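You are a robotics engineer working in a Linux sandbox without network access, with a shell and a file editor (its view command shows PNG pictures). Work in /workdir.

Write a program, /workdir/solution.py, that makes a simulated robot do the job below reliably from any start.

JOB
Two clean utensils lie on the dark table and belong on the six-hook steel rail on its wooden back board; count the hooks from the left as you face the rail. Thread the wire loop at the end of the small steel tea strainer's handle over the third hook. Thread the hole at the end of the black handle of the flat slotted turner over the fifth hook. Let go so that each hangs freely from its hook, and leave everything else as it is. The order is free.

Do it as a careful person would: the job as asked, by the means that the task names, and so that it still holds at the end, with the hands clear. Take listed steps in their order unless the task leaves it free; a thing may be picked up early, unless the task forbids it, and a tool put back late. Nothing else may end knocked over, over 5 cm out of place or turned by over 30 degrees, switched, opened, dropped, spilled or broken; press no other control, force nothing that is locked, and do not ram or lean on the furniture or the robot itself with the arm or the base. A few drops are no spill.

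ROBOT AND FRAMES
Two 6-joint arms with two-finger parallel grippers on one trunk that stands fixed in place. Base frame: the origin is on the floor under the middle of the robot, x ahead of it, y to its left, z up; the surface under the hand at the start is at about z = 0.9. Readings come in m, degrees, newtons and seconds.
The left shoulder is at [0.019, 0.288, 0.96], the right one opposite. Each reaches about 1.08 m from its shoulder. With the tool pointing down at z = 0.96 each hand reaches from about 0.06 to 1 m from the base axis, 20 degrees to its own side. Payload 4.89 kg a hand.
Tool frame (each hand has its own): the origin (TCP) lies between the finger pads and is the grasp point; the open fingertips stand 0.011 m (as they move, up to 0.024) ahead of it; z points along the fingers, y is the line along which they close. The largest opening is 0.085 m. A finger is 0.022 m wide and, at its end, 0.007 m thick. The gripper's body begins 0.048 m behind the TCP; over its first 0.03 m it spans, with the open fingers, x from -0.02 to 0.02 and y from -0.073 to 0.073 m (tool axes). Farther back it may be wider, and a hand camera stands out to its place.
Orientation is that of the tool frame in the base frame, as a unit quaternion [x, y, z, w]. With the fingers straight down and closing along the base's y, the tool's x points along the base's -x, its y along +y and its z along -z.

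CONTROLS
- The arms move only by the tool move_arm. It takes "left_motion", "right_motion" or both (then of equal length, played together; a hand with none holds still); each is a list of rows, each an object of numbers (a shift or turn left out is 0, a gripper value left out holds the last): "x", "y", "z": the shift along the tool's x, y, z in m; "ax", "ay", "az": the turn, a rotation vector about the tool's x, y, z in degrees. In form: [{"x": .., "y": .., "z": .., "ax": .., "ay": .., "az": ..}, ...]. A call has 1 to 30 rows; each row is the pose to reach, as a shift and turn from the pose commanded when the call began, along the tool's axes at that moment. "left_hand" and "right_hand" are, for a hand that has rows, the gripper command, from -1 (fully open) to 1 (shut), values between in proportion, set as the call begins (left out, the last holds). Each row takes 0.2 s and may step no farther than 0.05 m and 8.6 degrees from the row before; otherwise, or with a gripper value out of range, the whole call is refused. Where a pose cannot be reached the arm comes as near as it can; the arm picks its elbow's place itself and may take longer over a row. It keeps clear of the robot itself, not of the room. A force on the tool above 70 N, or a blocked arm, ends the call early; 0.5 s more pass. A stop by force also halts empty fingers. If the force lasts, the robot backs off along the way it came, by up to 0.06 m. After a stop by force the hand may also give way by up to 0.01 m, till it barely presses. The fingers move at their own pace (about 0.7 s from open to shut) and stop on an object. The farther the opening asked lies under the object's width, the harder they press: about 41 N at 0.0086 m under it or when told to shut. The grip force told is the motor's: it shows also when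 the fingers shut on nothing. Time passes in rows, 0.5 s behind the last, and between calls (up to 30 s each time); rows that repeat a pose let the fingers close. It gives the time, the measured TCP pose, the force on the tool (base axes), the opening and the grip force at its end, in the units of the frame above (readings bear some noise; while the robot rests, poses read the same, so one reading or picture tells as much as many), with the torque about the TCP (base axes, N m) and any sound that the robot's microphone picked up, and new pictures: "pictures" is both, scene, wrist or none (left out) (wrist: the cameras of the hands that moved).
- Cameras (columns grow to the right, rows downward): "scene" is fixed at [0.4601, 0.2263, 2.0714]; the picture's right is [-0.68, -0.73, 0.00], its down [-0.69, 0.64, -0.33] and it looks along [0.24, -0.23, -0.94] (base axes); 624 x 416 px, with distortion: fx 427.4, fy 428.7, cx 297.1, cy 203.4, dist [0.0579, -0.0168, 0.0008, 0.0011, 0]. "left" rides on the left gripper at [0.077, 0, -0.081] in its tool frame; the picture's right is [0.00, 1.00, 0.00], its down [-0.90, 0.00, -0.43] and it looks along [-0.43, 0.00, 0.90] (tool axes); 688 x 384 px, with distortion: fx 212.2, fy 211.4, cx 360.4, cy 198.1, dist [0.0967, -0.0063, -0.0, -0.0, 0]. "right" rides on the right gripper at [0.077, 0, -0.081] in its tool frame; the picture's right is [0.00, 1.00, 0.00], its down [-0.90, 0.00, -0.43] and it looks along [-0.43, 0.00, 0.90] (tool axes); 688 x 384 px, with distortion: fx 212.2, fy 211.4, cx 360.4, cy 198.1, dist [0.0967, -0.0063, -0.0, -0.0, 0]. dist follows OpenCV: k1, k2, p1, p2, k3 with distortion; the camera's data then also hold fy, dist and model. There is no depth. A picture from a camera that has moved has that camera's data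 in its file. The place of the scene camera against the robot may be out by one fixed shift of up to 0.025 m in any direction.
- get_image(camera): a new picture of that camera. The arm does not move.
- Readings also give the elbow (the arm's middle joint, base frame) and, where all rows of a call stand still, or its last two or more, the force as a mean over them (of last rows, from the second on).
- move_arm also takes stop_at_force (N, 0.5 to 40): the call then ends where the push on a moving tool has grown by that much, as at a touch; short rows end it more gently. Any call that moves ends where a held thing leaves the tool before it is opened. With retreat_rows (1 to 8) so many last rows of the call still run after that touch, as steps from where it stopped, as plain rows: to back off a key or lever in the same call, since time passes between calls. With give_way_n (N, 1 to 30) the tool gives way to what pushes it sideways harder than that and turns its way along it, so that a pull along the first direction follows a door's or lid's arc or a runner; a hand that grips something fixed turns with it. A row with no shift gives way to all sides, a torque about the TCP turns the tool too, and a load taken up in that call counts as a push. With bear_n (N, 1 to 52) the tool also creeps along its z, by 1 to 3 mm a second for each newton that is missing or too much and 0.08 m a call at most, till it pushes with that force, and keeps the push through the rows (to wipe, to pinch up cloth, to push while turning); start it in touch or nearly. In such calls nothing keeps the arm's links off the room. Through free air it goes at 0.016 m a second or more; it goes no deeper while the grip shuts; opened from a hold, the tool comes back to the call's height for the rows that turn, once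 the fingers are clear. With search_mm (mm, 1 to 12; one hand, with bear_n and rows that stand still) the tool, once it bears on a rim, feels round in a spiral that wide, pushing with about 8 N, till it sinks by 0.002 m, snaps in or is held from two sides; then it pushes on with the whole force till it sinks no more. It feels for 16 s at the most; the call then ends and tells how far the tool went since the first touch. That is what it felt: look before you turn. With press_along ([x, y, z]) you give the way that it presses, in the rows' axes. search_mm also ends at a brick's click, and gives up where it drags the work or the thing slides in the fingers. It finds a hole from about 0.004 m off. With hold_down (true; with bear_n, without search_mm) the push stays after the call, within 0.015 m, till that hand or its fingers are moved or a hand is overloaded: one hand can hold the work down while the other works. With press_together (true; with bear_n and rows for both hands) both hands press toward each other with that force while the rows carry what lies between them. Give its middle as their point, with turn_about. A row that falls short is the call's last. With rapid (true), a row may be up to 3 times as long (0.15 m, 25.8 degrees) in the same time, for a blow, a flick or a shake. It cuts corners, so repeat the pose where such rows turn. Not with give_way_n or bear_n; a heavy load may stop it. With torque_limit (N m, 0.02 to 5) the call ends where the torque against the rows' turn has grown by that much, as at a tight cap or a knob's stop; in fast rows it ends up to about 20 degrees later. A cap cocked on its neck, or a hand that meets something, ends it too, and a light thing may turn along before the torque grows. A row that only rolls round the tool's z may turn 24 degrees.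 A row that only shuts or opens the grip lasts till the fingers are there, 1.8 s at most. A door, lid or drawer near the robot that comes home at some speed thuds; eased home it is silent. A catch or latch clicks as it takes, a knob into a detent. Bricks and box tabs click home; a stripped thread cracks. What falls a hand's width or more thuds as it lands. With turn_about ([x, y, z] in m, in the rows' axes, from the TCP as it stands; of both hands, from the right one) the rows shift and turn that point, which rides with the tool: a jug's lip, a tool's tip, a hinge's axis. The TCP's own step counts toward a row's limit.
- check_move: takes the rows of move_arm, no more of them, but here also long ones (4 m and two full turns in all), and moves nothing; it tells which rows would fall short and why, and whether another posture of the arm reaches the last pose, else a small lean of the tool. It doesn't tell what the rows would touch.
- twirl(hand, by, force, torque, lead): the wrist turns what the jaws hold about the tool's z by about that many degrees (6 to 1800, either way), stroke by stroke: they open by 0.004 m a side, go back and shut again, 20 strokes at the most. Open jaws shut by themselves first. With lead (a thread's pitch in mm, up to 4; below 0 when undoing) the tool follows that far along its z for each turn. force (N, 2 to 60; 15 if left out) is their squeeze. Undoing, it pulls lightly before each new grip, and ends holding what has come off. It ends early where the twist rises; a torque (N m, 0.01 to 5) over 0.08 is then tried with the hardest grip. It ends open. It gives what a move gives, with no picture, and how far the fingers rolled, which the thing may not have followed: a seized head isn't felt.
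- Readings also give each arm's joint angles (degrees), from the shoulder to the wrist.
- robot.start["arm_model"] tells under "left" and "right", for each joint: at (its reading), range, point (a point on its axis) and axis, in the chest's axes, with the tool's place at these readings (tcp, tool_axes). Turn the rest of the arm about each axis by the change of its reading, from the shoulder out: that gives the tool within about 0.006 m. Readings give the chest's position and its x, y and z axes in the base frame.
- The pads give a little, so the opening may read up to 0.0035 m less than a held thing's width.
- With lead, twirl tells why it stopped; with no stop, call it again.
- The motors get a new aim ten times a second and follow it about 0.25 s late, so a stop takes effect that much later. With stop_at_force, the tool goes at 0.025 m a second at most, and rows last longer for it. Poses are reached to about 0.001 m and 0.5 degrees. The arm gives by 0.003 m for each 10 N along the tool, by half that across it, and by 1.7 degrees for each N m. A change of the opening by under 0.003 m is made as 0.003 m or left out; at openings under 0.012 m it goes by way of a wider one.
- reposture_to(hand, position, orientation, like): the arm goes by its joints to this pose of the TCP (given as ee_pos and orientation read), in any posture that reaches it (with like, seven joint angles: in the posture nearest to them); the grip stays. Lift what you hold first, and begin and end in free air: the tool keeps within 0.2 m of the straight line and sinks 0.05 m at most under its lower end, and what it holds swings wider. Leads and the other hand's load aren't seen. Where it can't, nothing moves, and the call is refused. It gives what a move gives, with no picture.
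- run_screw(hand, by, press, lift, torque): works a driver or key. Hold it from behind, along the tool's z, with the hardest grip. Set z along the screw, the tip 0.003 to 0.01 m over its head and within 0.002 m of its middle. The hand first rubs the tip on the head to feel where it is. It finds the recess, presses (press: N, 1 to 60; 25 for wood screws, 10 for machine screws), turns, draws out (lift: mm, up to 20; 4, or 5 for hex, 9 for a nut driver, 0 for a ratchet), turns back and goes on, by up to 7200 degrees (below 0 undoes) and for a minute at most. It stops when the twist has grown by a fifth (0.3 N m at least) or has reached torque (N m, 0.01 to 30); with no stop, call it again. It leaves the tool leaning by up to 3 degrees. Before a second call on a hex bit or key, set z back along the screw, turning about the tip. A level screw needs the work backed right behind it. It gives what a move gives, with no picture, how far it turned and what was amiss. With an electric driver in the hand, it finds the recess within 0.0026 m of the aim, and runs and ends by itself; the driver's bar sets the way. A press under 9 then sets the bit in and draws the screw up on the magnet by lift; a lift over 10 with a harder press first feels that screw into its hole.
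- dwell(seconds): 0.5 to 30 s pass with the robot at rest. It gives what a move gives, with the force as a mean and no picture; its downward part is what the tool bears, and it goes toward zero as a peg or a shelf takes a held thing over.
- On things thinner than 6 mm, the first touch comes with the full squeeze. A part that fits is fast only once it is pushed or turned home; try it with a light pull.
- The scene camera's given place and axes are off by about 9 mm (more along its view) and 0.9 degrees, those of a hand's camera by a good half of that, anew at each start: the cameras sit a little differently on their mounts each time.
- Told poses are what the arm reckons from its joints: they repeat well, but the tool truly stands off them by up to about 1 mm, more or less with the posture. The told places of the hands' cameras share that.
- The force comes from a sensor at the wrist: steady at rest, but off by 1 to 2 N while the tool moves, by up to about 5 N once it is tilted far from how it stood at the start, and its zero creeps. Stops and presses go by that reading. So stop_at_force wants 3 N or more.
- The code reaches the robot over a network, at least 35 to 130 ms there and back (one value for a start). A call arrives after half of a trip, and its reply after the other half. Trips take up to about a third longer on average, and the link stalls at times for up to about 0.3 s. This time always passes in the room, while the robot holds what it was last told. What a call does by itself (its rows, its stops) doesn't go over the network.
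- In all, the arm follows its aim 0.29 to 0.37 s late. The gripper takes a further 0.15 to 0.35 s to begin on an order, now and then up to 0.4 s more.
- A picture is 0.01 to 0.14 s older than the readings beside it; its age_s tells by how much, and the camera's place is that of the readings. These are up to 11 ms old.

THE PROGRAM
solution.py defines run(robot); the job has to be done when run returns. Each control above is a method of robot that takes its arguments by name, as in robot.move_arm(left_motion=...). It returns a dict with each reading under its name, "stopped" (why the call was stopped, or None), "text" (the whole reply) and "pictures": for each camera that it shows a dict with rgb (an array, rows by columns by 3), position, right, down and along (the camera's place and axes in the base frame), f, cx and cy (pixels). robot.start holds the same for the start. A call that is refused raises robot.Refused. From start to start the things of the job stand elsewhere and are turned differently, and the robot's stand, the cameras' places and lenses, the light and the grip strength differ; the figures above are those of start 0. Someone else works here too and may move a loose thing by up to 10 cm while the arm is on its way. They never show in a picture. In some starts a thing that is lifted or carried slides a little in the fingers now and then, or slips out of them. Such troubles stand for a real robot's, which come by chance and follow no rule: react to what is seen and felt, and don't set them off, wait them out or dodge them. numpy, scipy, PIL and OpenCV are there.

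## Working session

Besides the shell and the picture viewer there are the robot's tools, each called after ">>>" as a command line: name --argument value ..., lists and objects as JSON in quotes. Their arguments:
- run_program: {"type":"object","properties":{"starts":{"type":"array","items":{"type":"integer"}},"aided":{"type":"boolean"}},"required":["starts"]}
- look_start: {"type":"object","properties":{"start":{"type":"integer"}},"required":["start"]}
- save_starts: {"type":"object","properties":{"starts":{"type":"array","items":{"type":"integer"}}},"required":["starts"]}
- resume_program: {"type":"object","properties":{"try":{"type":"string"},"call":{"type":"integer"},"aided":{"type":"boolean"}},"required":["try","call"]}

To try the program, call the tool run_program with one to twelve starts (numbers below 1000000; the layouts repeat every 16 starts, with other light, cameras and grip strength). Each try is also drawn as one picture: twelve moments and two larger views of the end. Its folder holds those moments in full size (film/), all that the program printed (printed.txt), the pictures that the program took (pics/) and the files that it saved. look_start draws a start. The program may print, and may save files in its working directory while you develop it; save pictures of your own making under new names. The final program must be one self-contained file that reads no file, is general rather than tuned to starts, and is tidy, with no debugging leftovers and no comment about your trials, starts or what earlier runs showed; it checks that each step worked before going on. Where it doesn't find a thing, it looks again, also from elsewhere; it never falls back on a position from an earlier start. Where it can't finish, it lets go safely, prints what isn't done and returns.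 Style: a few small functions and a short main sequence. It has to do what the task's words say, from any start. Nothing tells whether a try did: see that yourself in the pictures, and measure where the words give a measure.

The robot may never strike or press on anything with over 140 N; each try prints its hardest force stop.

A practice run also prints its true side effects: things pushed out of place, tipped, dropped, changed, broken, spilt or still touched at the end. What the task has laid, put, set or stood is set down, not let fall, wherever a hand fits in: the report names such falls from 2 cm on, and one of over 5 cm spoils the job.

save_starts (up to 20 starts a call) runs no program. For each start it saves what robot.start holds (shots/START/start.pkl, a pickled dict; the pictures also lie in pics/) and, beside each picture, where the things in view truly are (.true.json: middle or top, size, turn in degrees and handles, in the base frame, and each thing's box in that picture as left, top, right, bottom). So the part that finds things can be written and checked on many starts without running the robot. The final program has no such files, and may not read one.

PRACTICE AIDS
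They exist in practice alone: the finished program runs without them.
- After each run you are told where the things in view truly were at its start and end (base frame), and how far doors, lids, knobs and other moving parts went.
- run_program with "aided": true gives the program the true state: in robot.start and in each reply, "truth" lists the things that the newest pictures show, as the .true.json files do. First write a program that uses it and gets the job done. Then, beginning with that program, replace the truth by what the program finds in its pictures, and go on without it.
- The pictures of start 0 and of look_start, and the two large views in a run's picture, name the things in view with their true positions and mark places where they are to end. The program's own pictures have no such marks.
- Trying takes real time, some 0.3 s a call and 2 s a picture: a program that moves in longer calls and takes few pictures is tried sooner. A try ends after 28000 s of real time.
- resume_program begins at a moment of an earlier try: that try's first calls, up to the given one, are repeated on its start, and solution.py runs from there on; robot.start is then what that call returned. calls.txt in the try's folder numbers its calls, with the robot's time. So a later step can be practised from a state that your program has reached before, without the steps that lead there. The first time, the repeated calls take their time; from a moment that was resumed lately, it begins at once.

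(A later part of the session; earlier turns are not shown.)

View /workdir/view/a.png

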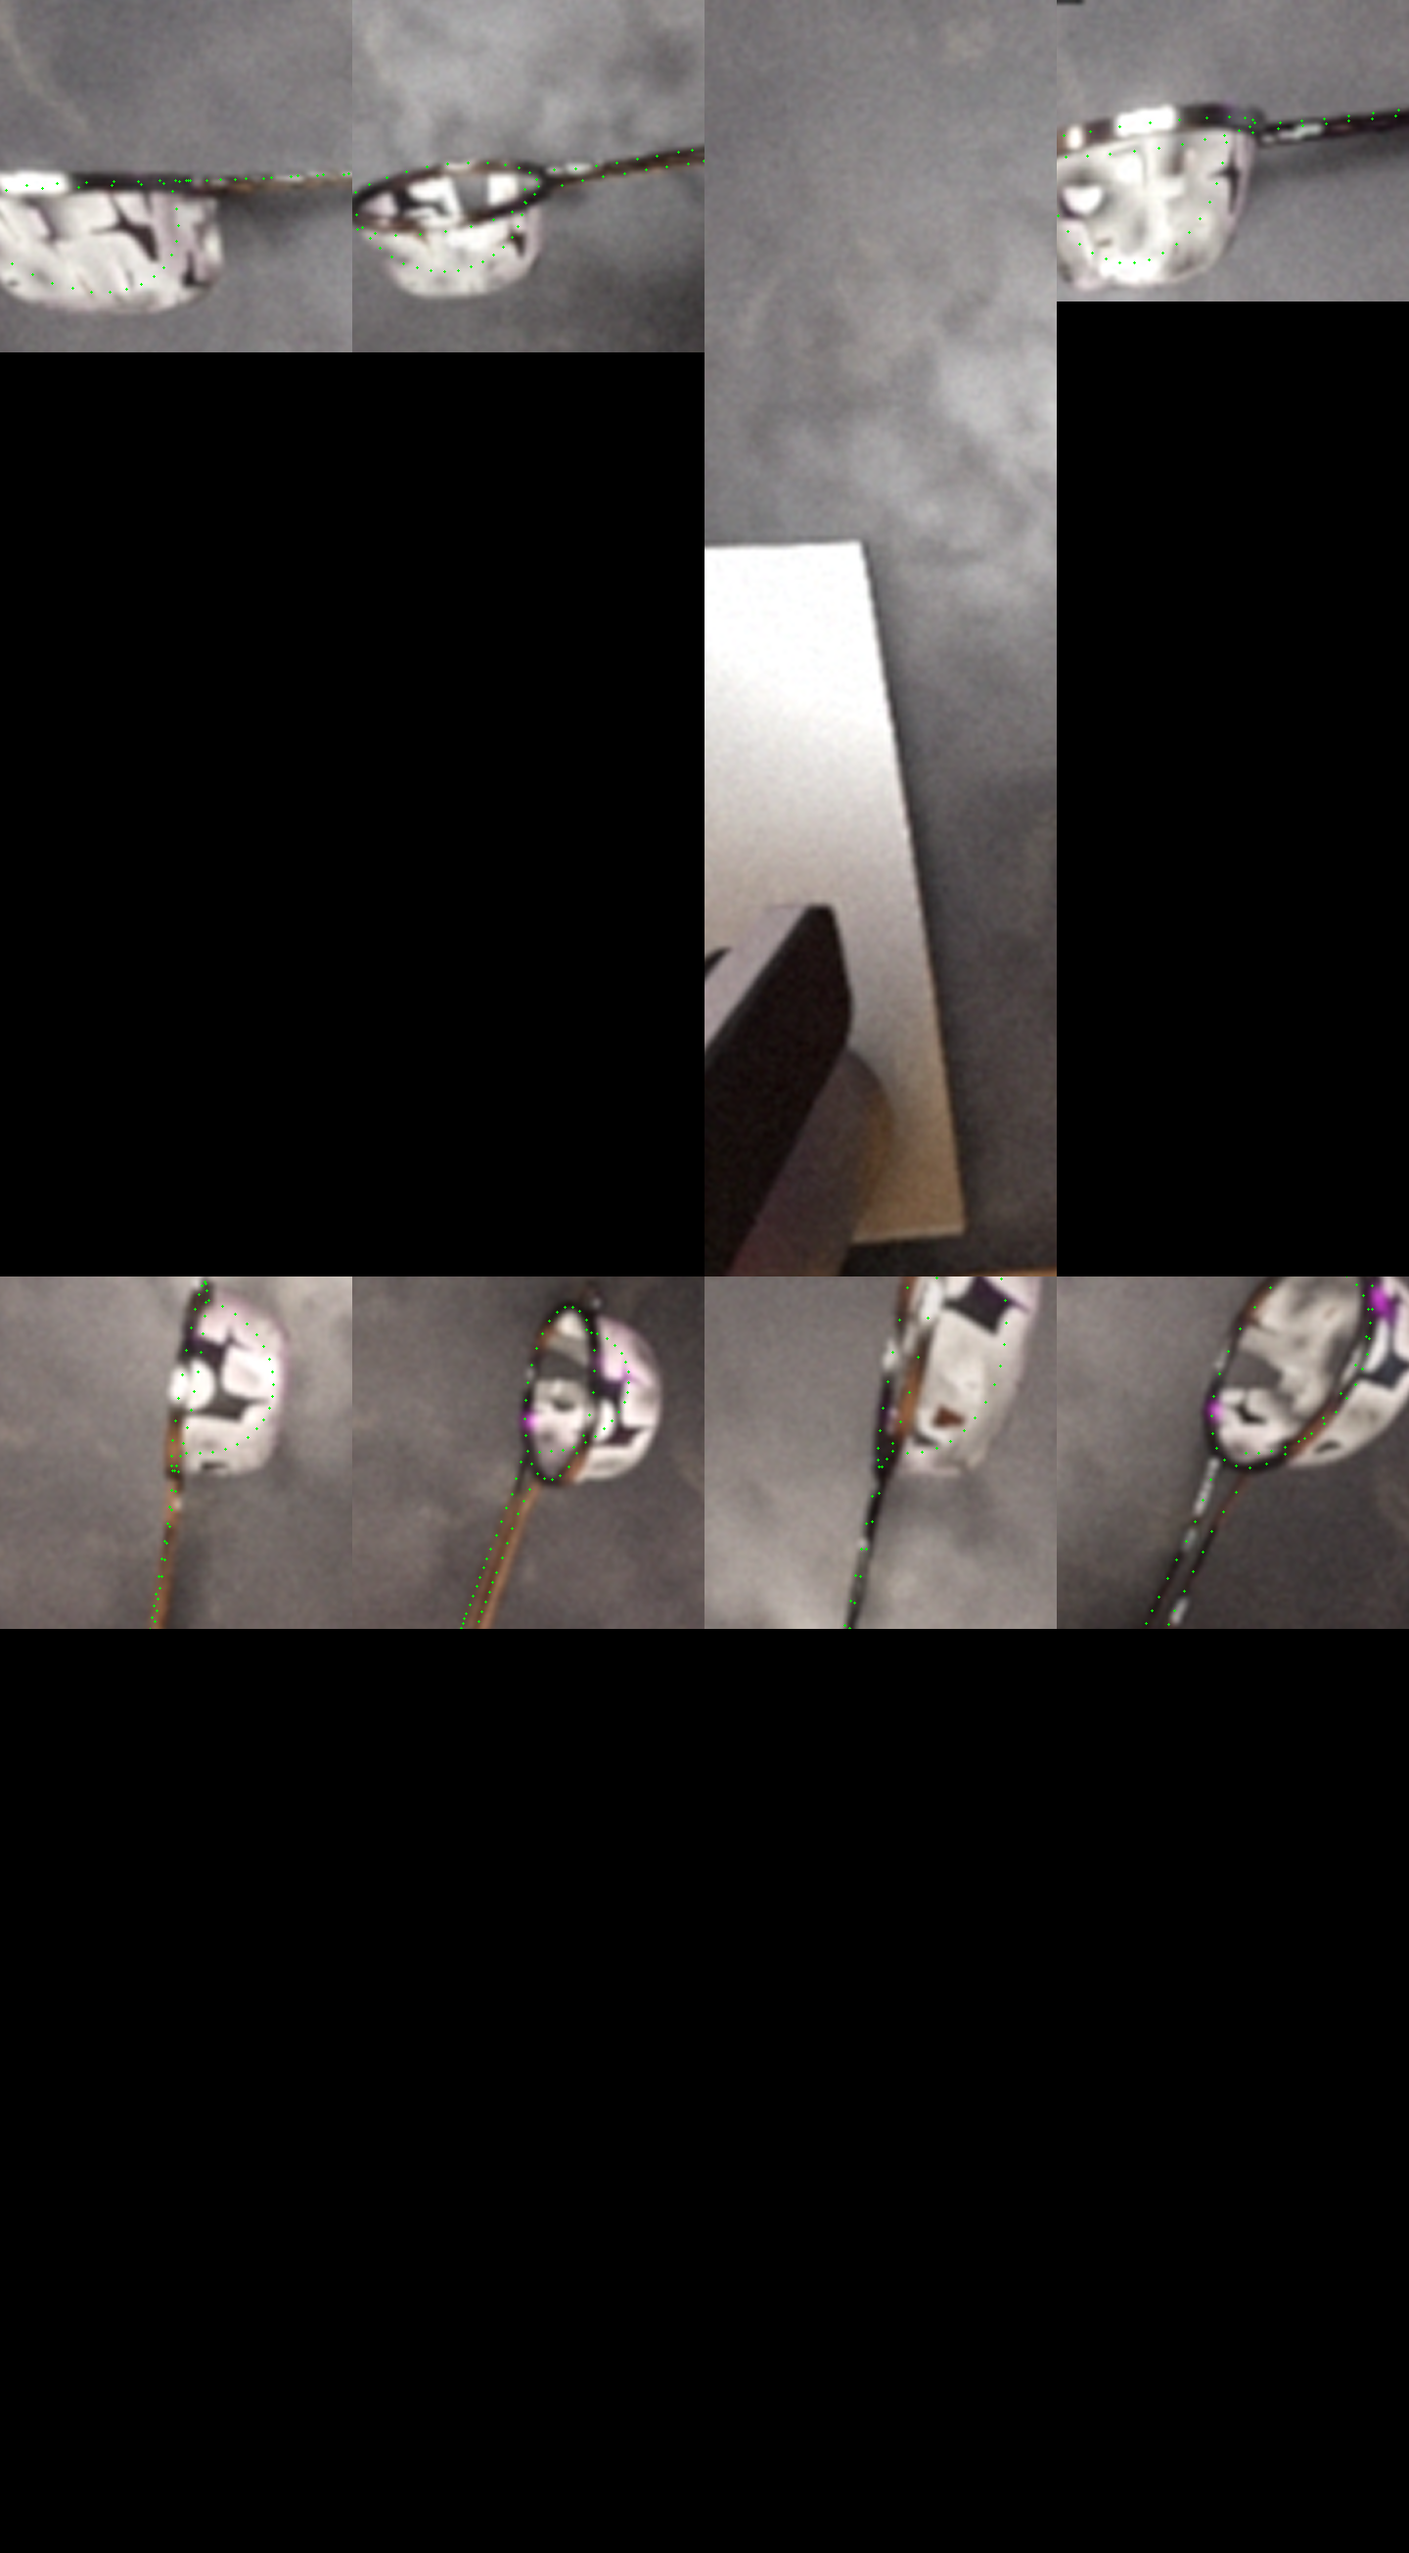

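```bash
cd /workdir; cat dev/main.py
```

```text
"""Hang the tea strainer on the third hook of the rail and the slotted turner on the fifth.

The left arm does the work. Its hand camera finds things by matching their outlines to the edges in its
pictures. Each utensil's eye (its hole or loop) is led down the tip of the hook and round the bend,
yielding to the force at the wrist. Poses are 4 x 4 matrices in metres; angles are degrees.

A utensil's frame: origin in its eye, x along the handle toward that end, z out of its upper face.
A hook's frame: origin at the top of its tip, x toward the board, z up.
"""
from contextlib import suppress
from typing import NamedTuple

import cv2
import numpy as np
from numpy.linalg import inv, norm
from scipy.optimize import minimize
from scipy.spatial.transform import Rotation

TABLE = 0.9                     # height of the table top
OVERHEAD = TABLE + 0.24         # height at which the hand passes over what stands there
CARRY = TABLE + 0.13            # height at which a utensil is turned round
OPEN_TABLE = np.array([(0.26, -0.1), (0.68, 0.4)])  # corners of the part with nothing tall on it
OPEN = 0.085                    # widest opening of the fingers
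CLEAR = (-0.15, 0, -0.04)       # places of the eye in the hook's frame: well off the rail,
NEAR = (-0.06, 0, -0.01)        # in front of the hook,
SEAT = (0.015, 0, -0.022)       # and hanging
SPREADS = (2.5, 1.2, 0.6)       # pixels over which edges are spread, from the rough fit to the fine one
SEEN = 0.55                     # least score of a shape that is really there
PATIENCE = 30                   # sum of the setbacks' costs at which a utensil is left for later


class Setback(Exception):
    """A step did not work out; cost is what that takes of the patience with a utensil."""
    cost = 6


class Slip(Setback):
    """The utensil has moved in the fingers or left them."""
    cost = 1


# ------------------------------------------------------------------ poses

def unit(v):
    return v / norm(v, axis=-1, keepdims=True)


def shift(x=0.0, y=0.0, z=0.0):
    T = np.eye(4)
    T[:3, 3] = x, y, z
    return T


def turn(x=0.0, y=0.0, z=0.0):
    T = np.eye(4)
    T[:3, :3] = Rotation.from_rotvec([x, y, z], degrees=True).as_matrix()
    return T


def placed(T, place):
    return shift(*(place - T[:3, 3])) @ T


def at_height(T, z):
    return shift(z=z - T[2, 3]) @ T


def apply(T, X):
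    return np.asarray(X) @ T[:3, :3].T + T[:3, 3]


def between(A, B):
    """Shift and rotation vector that lead from A to B, in the axes of A."""
    T = inv(A) @ B
    return T[:3, 3], Rotation.from_matrix(T[:3, :3]).as_rotvec(degrees=True)


def close(A, B, distance, angle):
    way, twist = between(A, B)
    return norm(way) < distance and norm(twist) < angle


def heading_of(v):
    return np.degrees(np.arctan2(v[1], v[0]))


def hand_pose(place, heading, lean):
    """Fingers down with the camera toward heading, then leant to point toward that heading."""
    return shift(*place) @ turn(z=heading) @ turn(y=-lean) @ turn(x=180)


MIDWAY = hand_pose((0.48, 0.15, OVERHEAD), -45, 35)  # between the work on the table and that at the rail


# ------------------------------------------------------------------ shapes

def wire(points, radius=0.0, mirror=False, spacing=3.0):
    """Rows of place, direction and radius along a line of points given in mm; radius 0 is a plain edge."""
    points = np.array(points, float)
    lengths = np.r_[0, np.cumsum(norm(np.diff(points, axis=0), axis=1))]
    marks = np.linspace(0, lengths[-1], int(lengths[-1] / spacing) + 2)
    P = np.stack([np.interp(marks, lengths, column) for column in points.T], 1) / 1000
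    rows = np.c_[(P[1:] + P[:-1]) / 2, unit(np.diff(P, axis=0)), np.full(len(P) - 1, radius / 1000)]
    return np.r_[rows, rows * [1, -1, 1, 1, -1, 1, 1]] if mirror else rows


def arc(x, radius, angle):
    return [(x + radius * np.cos(a), radius * np.sin(a), 0) for a in np.radians(np.linspace(0, angle, 16))]


def moved(T, shape):
    return np.c_[apply(T, shape[:, :3]), shape[:, 3:6] @ T[:3, :3].T, shape[:, 6]]


PADS = (wire([(11, 48.9, 7.5), (11, 42.5, 7.5), (8, 42.5, 10.6), (-8, 42.5, 10.6), (-11, 42.5, 7.5)], 0, True, 1),
        np.r_[wire([(11, 43.8, 7), (11, 43.8, -26.5), (11, 48.9, -26.5), (11, 48.9, 7)], 0, True, 1.5),
              wire([(-11, 42.5, 6), (-11, 42.5, -14)], 0, True, 1.5)])
OPEN_HAND = wire([(12, 0, -41), (12, 31, -41), (12, 33, -36), (12, 29, -13), (12, 36, 12), (12, 54, 12), (12, 61, -25),
                  (12, 78, -26), (12, 105, -40), (12, 105, -65), (12, 0, -65)], mirror=True)
HOOK = wire([(0, 0, 0), (0.4, 0, -11), (2.2, 0, -16), (6.5, 0, -19), (22, 0, -19.2), (26.5, 0, -17),
             (28.7, 0, -12), (29, 0, 30)], 1.6, spacing=2)
# The eye's way onto the hook: x and z in its frame, and how much of the handle's turn has been made.
COURSE = np.transpose([np.interp(range(24), (0, 4, 8, 14, 20, 23), marks) for marks in (
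    (0, 0, 0.0003, 0.0022, 0.0065, 0.012), (0.01, 0, -0.009, -0.016, -0.019, -0.019), (0, 0, 0, 0.5, 0.95, 1))])
HOOK_PLACES = [shift(y=-0.1 * k) for k in range(6)]
RAIL = np.vstack([moved(T, HOOK[::2]) for T in HOOK_PLACES] + [wire([(38, 35, 37), (38, -535, 37)], 4, spacing=12)])
STRAINER_PARTS = (
    wire(arc(2, 7.7, 90) + [(-3, 7.6, 0)], 1.1, True, 1.5),
    wire([(-3, 7.6, 0), (-48, 6.6, 0)], 1.1, True),
    np.r_[wire([(-50, 6.6, 0), (-77.5, 6, 0), (-96, 9.8, 0)], 1.1, True, 4), wire(arc(-131.3, 33.8, 180), 1.8, True, 4)])
TURNER_PARTS = (
    wire(arc(0, 11.6, 90) + [(-8, 11.9, 0)], mirror=True, spacing=2),
    np.r_[wire([(-8, 11.9, 0), (-20, 12.2, 0), (-42, 12, 0), (-80, 10, 0), (-111, 8.3, 0)], mirror=True),
          wire([(-111, -3.5, 0), (-111, 3.5, 0)], spacing=1)],
    np.r_[wire([(-112, 0, 0), (-170, 0, -1), (-200, 0, -6), (-215, 0, -13)], 4.3),
          wire([(-217, 6, -15), (-217, 15, -15), (-222, 24, -15), (-246, 36.5, -16), (-309, 38, -15),
                (-316, 35, -14), (-319, 28, -14), (-319, 0, -14)], mirror=True, spacing=5),
          wire([(-254, 6.5, -16), (-295, 6.5, -15)], 2.2, True, 5),
          wire([(-254, 19.5, -16), (-295, 19.5, -15)], 2.2, True, 5)])


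class Utensil(NamedTuple):
    name: str
    hook: int           # counted from the left
    parts: tuple        # shapes of the handle's end, of the handle and of the rest
    slopes: tuple       # of the handle, as it lies face up and face down
    back: float         # from the eye to the grip
    width: float        # opening that the grip reads there
    lean: float         # of the hand at the grip, so that the camera sees the eye
    tilts: tuple        # of the handle as the eye goes over the tip, and when it has come round the bend
    give: float         # how far the eye yields across the handle, m per N
    aloft: tuple        # place of the eye in the hook's frame from which the camera sees both

    def tilt(self, share):
        return np.interp(share, (0, 1), self.tilts)

    def held(self, pitch):
        """The eye in the tool's frame, with the handle at that angle to the tool's x."""
        return turn(x=180) @ turn(y=pitch) @ shift(self.back)


STRAINER = Utensil('tea strainer', 3, STRAINER_PARTS, (14, 0), 0.066, 0.0175, 10, (35, 78), 0.0003, (-0.025, 0, 0.01))
TURNER = Utensil('slotted turner', 5, TURNER_PARTS, (3.5, 0), 0.136, 0.0088, 35, (12, 66), 0.0005, (-0.01, 0, 0.025))


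# ------------------------------------------------------------------ matching shapes to pictures

def blur(image, sigma):
    return cv2.GaussianBlur(image, (0, 0), sigma)


def sample(image, pixels):
    return cv2.remap(image, pixels, None, cv2.INTER_LINEAR)


def edges(rgb, spread):
    """Strength of the edges against the contrast nearby, times cosine and sine of twice their direction."""
    down, right = np.gradient(blur(np.log(rgb.astype(np.float32) + 25), 0.7), axis=(0, 1))
    field = np.dstack([(down ** 2 - right ** 2).sum(2), -2 * (down * right).sum(2)])
    field = blur(field, spread) / (blur((down ** 2 + right ** 2).sum(2), spread + 2) + 0.002)[..., None]
    return field / np.sqrt(norm(field, axis=2, keepdims=True) + 0.3)


def doubled(directions):
    x, y = directions.T
    return np.c_[x * x - y * y, 2 * x * y]


class View:
    """A picture from the hand at the pose tool; error is by how much the camera's told place is off, in its axes."""

    def __init__(self, picture, tool, error):
        self.rgb, self.dist, self.tool = picture['rgb'], picture['dist'], tool
        self.shown = np.ones(self.rgb.shape[:2], np.float32)
        self.fields = {spread: edges(self.rgb, spread) for spread in SPREADS}
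        self.focal, self.centre = np.array([picture['f'], picture['fy']]), np.array([picture['cx'], picture['cy']])
        self.pose = shift(*(picture['position'] - tool[:3, :3] @ error))
        self.pose[:3, :3] = Rotation.from_matrix(np.c_[picture['right'], picture['down'], picture['along']]).as_matrix()

    def pixels(self, X):
        c = (X - self.pose[:3, 3]) @ self.pose[:3, :3]
        flat = c[..., :2] / np.maximum(c[..., 2:], 1e-3)
        r2 = np.minimum((flat ** 2).sum(-1, keepdims=True), 5.0)
        return (flat * (1 + self.dist[0] * r2 + self.dist[1] * r2 ** 2) * self.focal + self.centre).astype(np.float32)

    def facing(self, T):
        """1 if a flat thing at T faces the camera, 0 if it is seen edge on and would fit any line."""
        return abs(T[:3, 2] @ unit(T[:3, 3] - self.pose[:3, 3]))

    def hide(self, outline):
        """Leave out what lies within an outline in the tool's frame."""
        cv2.fillPoly(self.shown, np.split(self.pixels(apply(self.tool, outline[:, :3])).astype(np.int32), 2), 0)
        for field in self.fields.values():
            field *= self.shown[..., None]
        return self

    def support(self, shape, spread):
        """How well the edges bear out each row of a shape in the base frame: about 1 if it is there, 0 if not."""
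        P, along, radius = shape[:, :3], shape[:, 3:6], shape[:, 6:]
        side = unit(np.cross(along, P - self.pose[:3, 3])) * radius
        pixels = self.pixels(np.stack([P + side, P - side, P + side + 0.001 * along]))
        return (sample(self.fields[spread], pixels[:2]).mean(0) * doubled(unit(pixels[2] - pixels[0] + 1e-6))).sum(1)


class Match(NamedTuple):
    score: float        # of the part that is borne out least
    pose: np.ndarray


def best(matches):
    return max(matches, key=lambda match: match.score)


def refine(views, parts, pose, free):
    """Move pose along its free axes (0 to 2 shift, 3 to 5 turn) till the parts fit the views."""
    def varied(x):
        v = np.zeros(6)
        v[free] = x
        return pose @ shift(*v[:3] / 1000) @ turn(*v[3:] / 2)

    def scores(x):
        support = np.mean([view.support(moved(varied(x), shape), spread) for view in views], 0)
        return np.bincount(labels, support) / np.bincount(labels)

    shape, labels = np.vstack(parts), np.repeat(range(len(parts)), [len(part) for part in parts])
    x = np.zeros(len(free))
    for spread in SPREADS:
        options = dict(initial_simplex=x + spread * np.eye(len(x) + 1, len(x)), xatol=0.05, fatol=1e-3)
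        x = minimize(lambda x: 4e-5 * x @ x - scores(x).mean(), x, method='Nelder-Mead', options=options).x
    return Match(scores(x).min(), varied(x))


def edge_volume(views, box, xs, ys, zs):
    """The views' edges, cast on a stack of planes in the frame box and summed."""
    volume = np.zeros((len(zs), 2, len(ys), len(xs)), np.float32)
    for view in views:
        soft = blur(view.rgb, 0.4 * (xs[1] - xs[0]) * view.focal[0] / norm(view.pose[:3, 3] - box[:3, 3]))
        for layer, z in zip(volume, zs):
            pixels = view.pixels(apply(box, np.stack(np.broadcast_arrays(xs, ys[:, None], z), -1)))
            inside = cv2.erode(sample(view.shown, pixels), np.ones((7, 7)))
            layer += np.moveaxis(edges(sample(soft, pixels), 1.3), 2, 0) * inside
    return volume


def search(views, parts, box, reach, cell, stances, count):
    """Try the parts in each stance at every cell within reach of the middle of box, whose z faces the cameras.

    Gives the count best poses that lie apart."""
    cell = np.array([cell, cell, 2.5 * cell])
    shapes = [moved(placed(inv(box) @ stance, np.zeros(3)), np.vstack(parts)) for stance in stances]
    steps = [np.round(rows[:, :3] / cell).astype(int) for rows in shapes]
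    labels = np.repeat(range(len(parts)), [len(part) for part in parts])
    low, high, half = np.min(steps, (0, 1)), np.max(steps, (0, 1)), np.round(reach / cell).astype(int)
    volume = edge_volume(views, box, *(np.arange(a, b + 1) * size for a, b, size in zip(low - half, high + half, cell)))
    nx, ny, nz = 2 * half + 1
    merits = np.zeros((len(stances), nz, ny, nx), np.float32)
    for merit, rows, step in zip(merits, shapes, steps):
        totals = np.zeros((len(parts), nz, ny, nx), np.float32)
        for label, (i, j, k), (cos, sin) in zip(labels, step - low, doubled(rows[:, 3:5]).tolist()):
            block = volume[k:k + nz, :, j:j + ny, i:i + nx]
            totals[label] += cos * block[:, 0] + sin * block[:, 1]
        merit += np.maximum(totals, 0).prod(0)
    poses = []
    for _ in range(count):
        s, k, j, i = np.unravel_index(merits.argmax(), merits.shape)
        poses.append(placed(stances[s], apply(box, ((i, j, k) - half) * cell)))
        merits[:, :, max(j - 6, 0):j + 7, max(i - 6, 0):i + 7] = 0
    return poses


def locate(views, parts, guess, reach, free, turns=(np.eye(4),)):
    """The match of a thing that is within reach of guess."""
    poses = search(views, parts, placed(views[0].pose, guess[:3, 3]), reach, 0.001, [guess @ T for T in turns], 3)
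    return best(refine(views, parts, pose, free) for pose in poses)


# ------------------------------------------------------------------ the arm

class Arm:
    """Moves one arm through poses given in the base frame."""

    def __init__(self, robot, side):
        self.robot, self.side, self.reply = robot, side, robot.start
        self.base = np.array(robot.start['arm_model'][side]['point'][0][:2])
        self.aim = self.pose()
        self.camera_error = np.zeros(3)
        self.load = None

    def read(self, name):
        return np.array(self.reply[f'{self.side}_{name}'])

    def pose(self):
        T = shift(*self.read('ee_pos'))
        T[:3, :3] = Rotation.from_quat(self.read('orientation')).as_matrix()
        return T

    def holds(self, utensil):
        return abs(self.read('grip_width') - utensil.width) < 0.0035

    def roll(self, T):
        """Angle of the last joint with the tool at T, from 0 to 360; it stops 5 short of either end."""
        wrist = apply(T, [0, 0, -0.242])[:2] - self.base
        azimuth = heading_of(wrist) + np.sign(self.base[1]) * np.degrees(np.arcsin(min(1, 0.1333 / norm(wrist))))
        fifth_axis = np.cross(T[:3, 2], turn(z=azimuth)[:3, 1])
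        return heading_of(fifth_axis @ T[:3, :2]) % 360

    def within_roll(self, T):
        """T, turned a little about the vertical if the last joint would be at its stop or just past it."""
< truncated lines 330-361 >
... if not arrived:
                return False
        return True

    def go(self, goal, **options):
        """Move through what should be free air."""
        if not self.move(goal, **options):
            raise Setback(self.reply['stopped'] or 'the arm fell short')

    def release(self):
        self.load = None
        self.move(self.aim, grip=0.04, rest=5)

    def look(self, goal, **options):
        self.go(goal, rest=2, **options)
        self.aim = self.pose()
        picture = self.robot.get_image(camera=self.side)['pictures'][self.side]
        log(self, picture)  #DBG
        return View(picture, self.aim, self.camera_error)


# ------------------------------------------------------------------ finding things

def calibrate(arm):
    """Find the error in the camera's told place from where the open finger pads appear."""
    for lean in (-30, 0, -60):
        view = arm.look(hand_pose((0.45, 0.15, 1.4), 180, lean), grip=OPEN)
        pads = locate([view], PADS, view.tool, 0.02, [0, 1, 2])
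        quiet('pads', between(arm.aim, pads.pose)[0] * 1000, pads.score)  #DBG
        if pads.score > SEEN:
            arm.camera_error = between(view.tool, pads.pose)[0]
            return
    raise Setback('the camera does not show the fingers')


def find_rail(arm):
    """Pose of the first hook, from fitting the whole rail with its six hooks."""
    box = shift(0.85, 0.35, 1.37) @ turn(z=90) @ turn(x=90)
    for x, z, ys in ((0.6, 1.46, (0.25, 0.1, -0.05)), (0.56, 1.42, (-0.1, 0.05, 0.2, 0.35))):
        views = [arm.look(hand_pose((x, y, z), 180, -62)) for y in ys]
        poses = search(views, [RAIL], box, (0.3, 0.1, 0.15), 0.003, [turn(z=yaw) for yaw in range(-14, 15, 2)], 4)
        rail = best(refine(views, [RAIL], pose, [0, 1, 2, 5]) for pose in poses)
        quiet('rail', versus(rail.pose @ HOOK_PLACES[2], 'third'), rail.score, np.array([np.mean([v.support(moved(rail.pose @ shift(y=-0.1 * k), HOOK), 0.6) for v in views]) for k in range(-1, 7)]))  #DBG
        if rail.score > 0.4:
            arm.go(hand_pose((0.5, 0.15, 1.3), 180, 0))
            return rail.pose
    raise Setback('the rail was not found')


def lying(views, utensil):
    """The best match of the utensil lying on the table, either face up, or propped on something."""
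    parts, box, poses = [np.vstack(utensil.parts[:2]), utensil.parts[2]], shift(0.55, 0.12, TABLE + 0.005), []
    for slope, flip in zip(utensil.slopes, (0, 180)):
        stances = [turn(z=yaw) @ turn(y=slope) @ turn(x=flip) for yaw in range(0, 360, 3)]
        poses += search(views, [part[::2] for part in parts], box, (0.4, 0.45, 0), 0.003, stances, 4)
    matches = [refine(views, parts, pose, range(6)) for pose in poses]
    return best(Match(score * min(1, 2 * views[0].facing(pose)), pose) for score, pose in matches)


def spot(arm, utensil, pose):
    """Look for the utensil in two pictures, taken to either side of the tool pose."""
    views = [arm.look(arm.within_roll(pose @ shift(y=side)), grip=OPEN).hide(OPEN_HAND) for side in (-0.03, 0.03)]
    match = lying(views, utensil)
    quiet('spot', versus(match.pose, utensil.name), match.score)  #DBG
    return match


def find(arm, utensil):
    """Search the table, then go over the utensil and look till it lies where it was last seen. Gives its pose."""
    for x, y in ((0.45, 0.15), (0.36, 0.02), (0.6, 0.05), (0.6, 0.28), (0.38, 0.28), (0.68, 0.12), (0.5, -0.08)):
        arm.go(arm.within_roll(hand_pose((x, y, OVERHEAD), 180, 10)))
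        match = spot(arm, utensil, arm.aim)
        for _ in range(3):
            if match.score < SEEN:
                break
            above = arm.within_roll(shift(z=0.14) @ grip_pose(utensil, match.pose, 15))
            arm.go(at_height(above, OVERHEAD))
            before, match = grip_pose(utensil, match.pose, 0), spot(arm, utensil, above)
            if match.score > SEEN and close(before, grip_pose(utensil, match.pose, 0), 0.03, 15):
                return match.pose
            arm.go(at_height(arm.aim, OVERHEAD))
    raise Setback('it was not found on the table')


# ------------------------------------------------------------------ picking up and putting down

def grip_pose(utensil, eye, lean):
    return hand_pose(apply(eye, [-utensil.back, 0, 0]), heading_of(eye[:3, 0]), lean)


def pick_up(arm, utensil, eye, lean):
    """Feel down astride the handle till the fingertips meet the table, and grip. Gives the eye in the tool's frame."""
    planned = grip_pose(utensil, eye, lean)
    grip = arm.within_roll(planned)
    arm.go(grip @ shift(z=-0.065), grip=utensil.width + 0.022)
    if arm.move(grip @ shift(z=-0.025), step=0.005, stop_at_force=5):
        arm.move(grip, step=0.002, stop_at_force=4)
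    short = between(arm.aim, grip)[0][2]
    quiet('touch', short * 1000, (arm.aim[2, 3] - TABLE) * 1000, arm.read('contact_force'))  #DBG
    if short > 0.028:
        raise Setback('something is in the way of the fingers')
    arm.go(shift(z=0.001) @ arm.aim, grip=0, rest=6)
    quiet('width', arm.read('grip_width') * 1000, arm.read('contact_force'))  #DBG
    if not arm.holds(utensil):
        raise Setback('the fingers missed it')
    arm.load = utensil
    return shift(z=short) @ utensil.held(heading_of(between(planned, eye)[0][::2]))


def carry_pose(utensil, eye, held):
    """Tool pose that holds the utensil level, at the nearest place where there is room to turn it round."""
    room = 1.4 * utensil.back
    place = np.clip(grip_pose(utensil, eye, 0)[:2, 3], OPEN_TABLE[0] + room, OPEN_TABLE[1] - room)
    return placed(turn(z=-60) @ turn(y=utensil.slopes[0]) @ inv(held), (*place, CARRY))


def put_down(arm, over):
    """Lay the held utensil on the table under the tool pose over, feeling for the touch."""
    arm.move(over)
    arm.move(at_height(over, TABLE + 0.02), step=0.005, stop_at_force=8)


# ------------------------------------------------------------------ hanging

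def offer(arm, hook, held, place, tilt):
    """Tool pose with the eye at place in the hook's frame and the handle tilted, swung about the eye's own
    axis as far as the last joint needs."""
    eye = hook @ shift(*place) @ turn(y=-tilt)
    for swing in np.arange(0, -60, -0.5):
        T = eye @ turn(z=swing) @ inv(held)
        if 270 < arm.roll(T) < 348:
            return T
    raise Setback('the wrist cannot turn it to the hook')


def leave(arm, hook, held):
    """Back away from the rail, turning the fingers down again."""
    for tilt in np.linspace(heading_of((inv(hook) @ arm.aim @ held)[::2, 0]), 20, 3):
        arm.move(offer(arm, hook, held, CLEAR, tilt))
    arm.go(MIDWAY)


def study(arm, utensil, hook):
    """With the empty hand turned as it will hold the utensil, look at the hook from either side.

    Gives the hook's pose, and what the wrist reads in free air at each step of the course, less the first."""
    held = utensil.held(utensil.lean + utensil.slopes[0])
    arm.go(MIDWAY)
    arm.go(offer(arm, hook, held, CLEAR, utensil.tilt(0)))
    pose = offer(arm, hook, held, utensil.aloft, utensil.tilt(0))
    for sides in ((0.05, -0.03), (-0.015, 0.035), (0.06, 0)):
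        tip = locate([arm.look(shift(*side * hook[:3, 1]) @ pose) for side in sides], [HOOK], hook, 0.015, [0, 1, 2])
        quiet('hook', versus(tip.pose, 'third' if utensil.hook == 3 else 'fifth')[:3], tip.score)  #DBG
        if tip.score > SEEN:
            break
    readings = []
    for share in (0, 0.5, 1):
        arm.go(offer(arm, hook, held, NEAR, utensil.tilt(share)), rest=5)
        readings.append(arm.read('mean force'))
    hangs(arm, utensil, tip.pose, held)  #DBG
    leave(arm, hook, held)
    if tip.score < SEEN:
        raise Setback(f'hook {utensil.hook} does not show')
    return tip.pose, np.transpose([np.interp(COURSE[:, 2], (0, 0.5, 1), f - f[0]) for f in np.transpose(readings)])


def in_hand(view, utensil, held):
    """Match of the held eye in the tool's frame; the handle may have slid and turned between the fingers."""
    lever = 0.7 * utensil.back
    pivot, parts = view.tool @ held @ shift(-lever), utensil.parts[:2]
    stances = [pivot @ turn(y=pitch) for pitch in range(-25, 16)]
    poses = search([view], [moved(shift(lever), part) for part in parts], pivot, (0.03, 0.003, 0), 0.001, stances, 3)
    score, pose = best(refine([view], parts, pose @ shift(lever), [0, 1, 2, 4]) for pose in poses)
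    quiet('eye', versus(pose, utensil.name)[:3], score, 'slid', (np.hstack(between(view.tool @ held, pose)) * [1000, 1000, 1000, 1, 1, 1])[[0, 1, 2, 4]])  #DBG
    return Match(score, inv(view.tool) @ pose)


def line_up(arm, utensil, hook, gripped):
    """Bring the eye over the hook's tip, measuring it on the way. Gives its pose in the tool's frame."""
    held = gripped
    for place in (NEAR, utensil.aloft, (0, 0, COURSE[0, 1])):
        score, held = in_hand(arm.look(offer(arm, hook, held, place, utensil.tilt(0)), step=0.01), utensil, gripped)
        if score < SEEN:
            raise Setback('its eye does not show')
        if not close(gripped, held, 0.016, 30):
            raise Slip('it slid too far in the fingers')
    return held


def strayed(arm, utensil, held):
    """Look whether the eye has moved in the hand, as it does when the handle comes down on the hook's tip."""
    view = arm.look(arm.aim)
    score, eye = in_hand(view, utensil, held)
    sight = unit(held[:3, 3] - between(view.tool, view.pose)[0])
    return score < SEEN or norm(np.cross(sight, eye[:3, 3] - held[:3, 3])) > 0.003


def thread(arm, utensil, hook, held, idle):
    """Lower the eye over the tip and turn it round the bend, yielding to the hook at every step.

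    True if the hook then bears a pull on the handle; otherwise the eye is taken back the way it came."""
    trail, give = [arm.aim], np.zeros(3)
    for (x, z, share), zero in zip(COURSE, idle + arm.read('mean force')):
        trail.append(offer(arm, hook, held, give + (x, 0, z), utensil.tilt(share)))
        arm.move(trail[-1], step=0.008, stop_at_force=20)
        axes = (arm.pose() @ held)[:3, :3]
        force = (arm.read('contact_force') - zero) @ axes
        TRACE.append(np.r_[give * 1000, force])  #DBG
        if norm(force) > 12 or (share == 0 and force[2] > 3) or (-0.003 < z < 0 and strayed(arm, utensil, held)):
            break
        excess = (force - np.clip(force, -1, 1)) * (0.0002, utensil.give, utensil.give)
        give = 0.9 * give + hook[:3, :3].T @ axes @ np.clip(excess, -0.0018, 0.0018)
    else:
        if not arm.move(shift(*-0.014 * axes[:, 0]) @ arm.aim, step=0.001, stop_at_force=4):
            dbg('threaded', trace(False), 'pull', between(trail[-1], arm.aim)[0] * 1000)  #DBG
            return True
    dbg('not threaded', trace(True))  #DBG
    for pose in trail[::-2] + trail[:1]:
        arm.move(pose, step=0.008, stop_at_force=25)
    return False


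def settle(arm, utensil, hook, held):
    """Bring the grip under the hook, so that the utensil turns upright between the fingers and won't swing."""
    start = arm.aim
    point = apply(inv(hook) @ start @ held, [-utensil.back, 0, 0])
    for x in np.linspace(point[0], SEAT[0] - 0.003, 5)[1:]:
        drop = np.sqrt(utensil.back ** 2 - (SEAT[0] - x) ** 2) - np.sqrt(utensil.back ** 2 - (SEAT[0] - point[0]) ** 2)
        arm.move(shift(*hook[:3, :3] @ (x - point[0], 0, -drop)) @ start, stop_at_force=15)


def hangs(arm, utensil, hook, held):
    """Look whether the utensil hangs from the hook."""
    upright = hook @ shift(*SEAT) @ turn(y=-88)
    turns = [turn(x=twist) @ turn(z=sway) for twist in (-40, -20, 0, 20, 40, 180) for sway in (-4, -2, 0, 2, 4)]
    for side in (0, 0.04, -0.04):
        view = arm.look(offer(arm, hook, held, (CLEAR[0], side, 0), utensil.tilts[1]), grip=OPEN).hide(OPEN_HAND)
        match = locate([view], utensil.parts[1:], upright, 0.01, [0, 1, 3, 4, 5], turns)
        quiet('hangs', np.hstack(between(upright, match.pose)) * [1000, 1000, 1000, 1, 1, 1], match.score)  #DBG
        if match.score > 0.4:
            return True
    return False


def hang(arm, utensil, hook, idle, gripped):
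    """Thread the held utensil on the hook and let go. One that slips out there may hang all the same."""
    for offset in (0, 0.002, -0.002, 0):
        held = line_up(arm, utensil, hook @ shift(offset), gripped)
        with suppress(Slip):
            if not thread(arm, utensil, hook @ shift(offset), held, idle):
                continue
            if utensil.tilt(1) < 75:
                settle(arm, utensil, hook, held)
        arm.release()
        arm.go(arm.aim @ shift(z=-0.06), step=0.01)
        if hangs(arm, utensil, hook, gripped):
            return
        raise Setback('it does not hang')
    raise Setback('its eye did not go over the hook')


# ------------------------------------------------------------------ the job

def fetch_and_hang(arm, utensil, hook, idle):
    """One try at hanging the utensil. If it lies propped or near the board, it is only moved to the open table."""
    eye = find(arm, utensil)
    cramped = apply(inv(hook) @ grip_pose(utensil, eye, utensil.lean), [0, 0, -0.3])[0] > -0.06
    held = pick_up(arm, utensil, eye, 0 if cramped else utensil.lean)
    level = carry_pose(utensil, eye, held)
    try:
        arm.go(at_height(arm.aim, CARRY), step=0.01)
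        arm.go(arm.within_roll(placed(arm.aim, level[:3, 3])), step=0.015)
        arm.go(level)
        if not -4 < heading_of(held[::2, 0]) - utensil.lean < utensil.slopes[0] + 10:
            raise Setback('it has to be gripped anew')
        arm.go(offer(arm, hook, held, CLEAR, utensil.tilt(0)), step=0.015)
        try:
            hang(arm, utensil, hook, idle, held)
        finally:
            leave(arm, hook, held)
    finally:
        if arm.load:
            put_down(arm, level)


def hang_up(arm, utensil, hook):
    """True once the utensil hangs. Either way the hand ends empty over the table."""
    hook, idle = study(arm, utensil, hook)
    patience = PATIENCE
    while patience > 0:
        try:
            fetch_and_hang(arm, utensil, hook, idle)
            return True
        except Setback as why:
            print(f'Setback with the {utensil.name}: {why}.')
            patience -= why.cost
        arm.release()
        arm.go(at_height(arm.aim, OVERHEAD))
    return False


def run(robot):
    arm, hung = Arm(robot, 'left'), set()
    try:
        Arm(robot, 'right').move(hand_pose((0.48, -0.43, 1.35), 180, 0))
        calibrate(arm)
        rail = find_rail(arm)
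        for utensil in 2 * [STRAINER, TURNER]:
            if utensil.name not in hung and hang_up(arm, utensil, rail @ HOOK_PLACES[utensil.hook - 1]):
                hung.add(utensil.name)
    except (Setback, robot.Refused) as why:
        print(f'Stopped: {why}.')
    for utensil in (STRAINER, TURNER):
        if utensil.name not in hung:
            print(f'Not done: the {utensil.name} does not hang on hook {utensil.hook}.')
```

```bash
cd /workdir; cat dev/dbg.py; cat dev/build.sh; cat dev/lab.py; cat dev/t15.py; ls runs | tail -30
```

```text
import pickle, sys
LOG, TRACE, TRUTH = [], [], {}
NOTES = []
def quiet(*a): dbg(*a, show=False)
def halt(arm, goal):
    if 'left the tool' in str(arm.reply['stopped']): return quiet('  ! lost', arm.reply['time'], arm.read('ee_pos') * 100, arm.read('grip_width') * 1000)
    dbg('  !', arm.reply['time'], between(goal, arm.pose())[0] * 1000, between(goal, arm.pose())[1], arm.read('joint angles'), arm.read('contact_force'), arm.read('grip_width') * 1000, arm.reply['stopped'])
def dbg(*a, show=True):
    with np.printoptions(precision=1, suppress=True, linewidth=300):
        NOTES.append(' '.join(map(str, [round(float(x), 2) if isinstance(x, (float, np.floating)) else (np.round(x * 100).astype(int) if a[0] == 'rail' and isinstance(x, np.ndarray) and len(x) == 8 else ' '.join(str(x).split())) for x in a])))
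    if show: print(NOTES[-1])
def log(arm, picture):
    f = sys._getframe(2)
    tag = (f.f_back if f.f_code.co_name.startswith('<') else f).f_code.co_name
    t = arm.robot.LAST.get('truth') if hasattr(arm.robot, 'LAST') else None
    for x in t or []: TRUTH[x['name']] = x
    LOG.append(dict(tag=tag, pic=picture, tool=arm.pose(), truth=t, w=float(arm.read('grip_width')), error=arm.camera_error, time=arm.reply['time']))
    pickle.dump(LOG[-1], open(f'v{len(LOG):03d}_{tag}.pkl', 'wb'))
def true_pose(truth, name):
    t = [v for k, v in truth.items() if k in name or k.startswith(name)]
    if not t: return None
    t = t[0]
    if 'top' in t: return shift(*t['top'][:2], 1.382) @ turn(z=t['yaw'] + 90) @ shift(-0.0138)
    c, hd = np.array(t['centre']), np.array(t['handles'][0])
    x = hd - c; h = heading_of(x)
    if t['tilt'] < 8: h = t['yaw'] + 180 if abs((t['yaw'] + 180 - h + 180) % 360 - 180) < 90 else t['yaw']
    pitch = np.degrees(np.arcsin(x[2] / norm(x)))
    if t['name'] == 'turner': return shift(*c) @ turn(z=h) @ turn(y=-pitch - 0.3 if t['tilt'] > 8 else 0) @ shift(0.155, 0, -0.003) @ turn(y=3.5)
    return shift(*c) @ turn(z=h) @ turn(y=-pitch - 13.7 if t['tilt'] > 8 else 0) @ shift(0.041, 0, -0.0095) @ turn(y=14) @ shift(0.043)
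def versus(T, name):
    G = true_pose(TRUTH, name)
    if G is None: return np.r_[T[:3, 3] * 1000, heading_of(T[:3, 0])]
    w, r = between(G, T)
    return np.r_[w * 1000, r]
def trace(full=False):
    A = np.array(TRACE); TRACE.clear()
    quiet('  trace', A)
    return f'{len(A)} steps, entry maxF {np.abs(A[:9, 3:]).max(0).round(1)}; maxF {np.abs(A[:, 3:]).max(0).round(1)} give {A[-1, :3].round(1)}'
REPLIES = []
_run = run
def run(robot):
    class Spy:
        start, Refused = robot.start, robot.Refused
        def get_image(self, **k):
            self.LAST = robot.get_image(**k); return self.LAST
        def move_arm(self, **k):
            r = robot.move_arm(**k)
            f = sys._getframe(2)
            while f.f_code.co_name in ('go', 'look', 'release', '<listcomp>'): f = f.f_back
            REPLIES.append(dict({n: v for n, v in r.items() if n.startswith('left') or n in ('time', 'stopped', 'heard')}, tag=f.f_code.co_name))
            return r
        def __getattr__(self, n): return getattr(robot, n)
    try: _run(Spy())
    finally: pickle.dump(REPLIES, open('replies.pkl', 'wb')); open('notes.txt', 'w').write('\n'.join(NOTES) + '\n')
#!/bin/sh
# dbg: with the debug lines; anything else: the clean program
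cd /workdir
if [ "$1" = dbg ]; then cat dev/main.py dev/dbg.py > solution.py; else grep -v '#DBG' dev/main.py > solution.py; fi
python3 -m py_compile solution.py
import sys,glob,pickle,time
exec(open('/workdir/dev/main.py').read()); exec(open('/workdir/dev/dbg.py').read())
np.set_printoptions(precision=1,suppress=True,linewidth=200)
def views(run,tag='*',only=None):
    out=[]
    for f in sorted(glob.glob(f'/workdir/runs/{run}/v*_{tag}.pkl')):
        if only is not None and int(f.split('/')[-1][1:4]) not in only: continue
        d=pickle.load(open(f,'rb'))
        v=View(d['pic'],d['tool'],d.get('error',np.zeros(3))); v.d=d; v.name=f.split('/')[-2]+'/'+f.split('/')[-1][:-4]
        v.truth={t['name']:t for t in d['truth'] or []}; out.append(v)
    return out
def sheet(path,ims,cols):
    H=max(i.shape[0] for i in ims); W=max(i.shape[1] for i in ims); rows=-(-len(ims)//cols)
    M=np.zeros((H*rows,W*cols,3),np.uint8)
    for k,i in enumerate(ims): M[k//cols*H:k//cols*H+i.shape[0],k%cols*W:k%cols*W+i.shape[1]]=i if i.ndim==3 else i[...,None]
    cv2.imwrite(path,M[...,::-1])
def draw(v,shape,T,sc=2,box=None):
    im=cv2.resize(v.rgb,None,fx=sc,fy=sc,interpolation=cv2.INTER_CUBIC)
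    for p in v.pixels(apply(T,shape[:,:3])): cv2.circle(im,(int(round((p[0]+.5)*sc-.5)),int(round((p[1]+.5)*sc-.5))),1,(0,255,0),-1)
    return im if box is None else im[box[1]*sc:box[3]*sc,box[0]*sc:box[2]*sc]
from lab import *
ims=[]
for run,ns in (('022_start1',(16,17,18,19,20,21,28,29)),('022_start11',(14,15,16,17,18,19,26,27))):
    V=views(run,only=ns); t=V[2].truth['tea strainer']
    c,h=np.array(t['centre']),np.array(t['handles'][0]); hd=heading_of(h-c)
    M=[]
    for roll in (77,-77):
      for dy in (-6,0,6):
        G=shift(*h)@turn(z=hd+dy)@turn(y=11)@turn(x=roll)@shift(0.043)
        M.append(refine(V,STRAINER_PARTS,G,range(6)))
    m=best(M); T=m.pose
    print(run,m.score,T[:3,3]*1000,Rotation.from_matrix(T[:3,:3]).as_euler('ZYX',degrees=True),hd)
    np.save(f'/workdir/dev/side_{run}.npy',T)
    B=moved(turn(x=-90),wire(arc(-131.3,29,180),spacing=5))
    for v in V[::2]:
        p=v.pixels(apply(T,[[-0.1,0,0]]))[0].astype(int)
        ims.append(draw(v,np.vstack([np.vstack(STRAINER_PARTS)[::2],B]),T,4,(p[0]-45,max(0,p[1]-45),p[0]+45,p[1]+45)))
sheet('/workdir/view/a.png',ims,4)
008_start0
009_start0
010_start0
011_start0
012_start0
013_start0
014_start0
015_start0
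016_start0
017_start0
018_start0
019_start0
020_start1
020_start2
020_start3
020_start4
021_start1
021_start12
021_start2
021_start6
021_start7
021_start8
022_start1
022_start10
022_start11
022_start12
022_start6
022_start7
022_start8
022_start9
```

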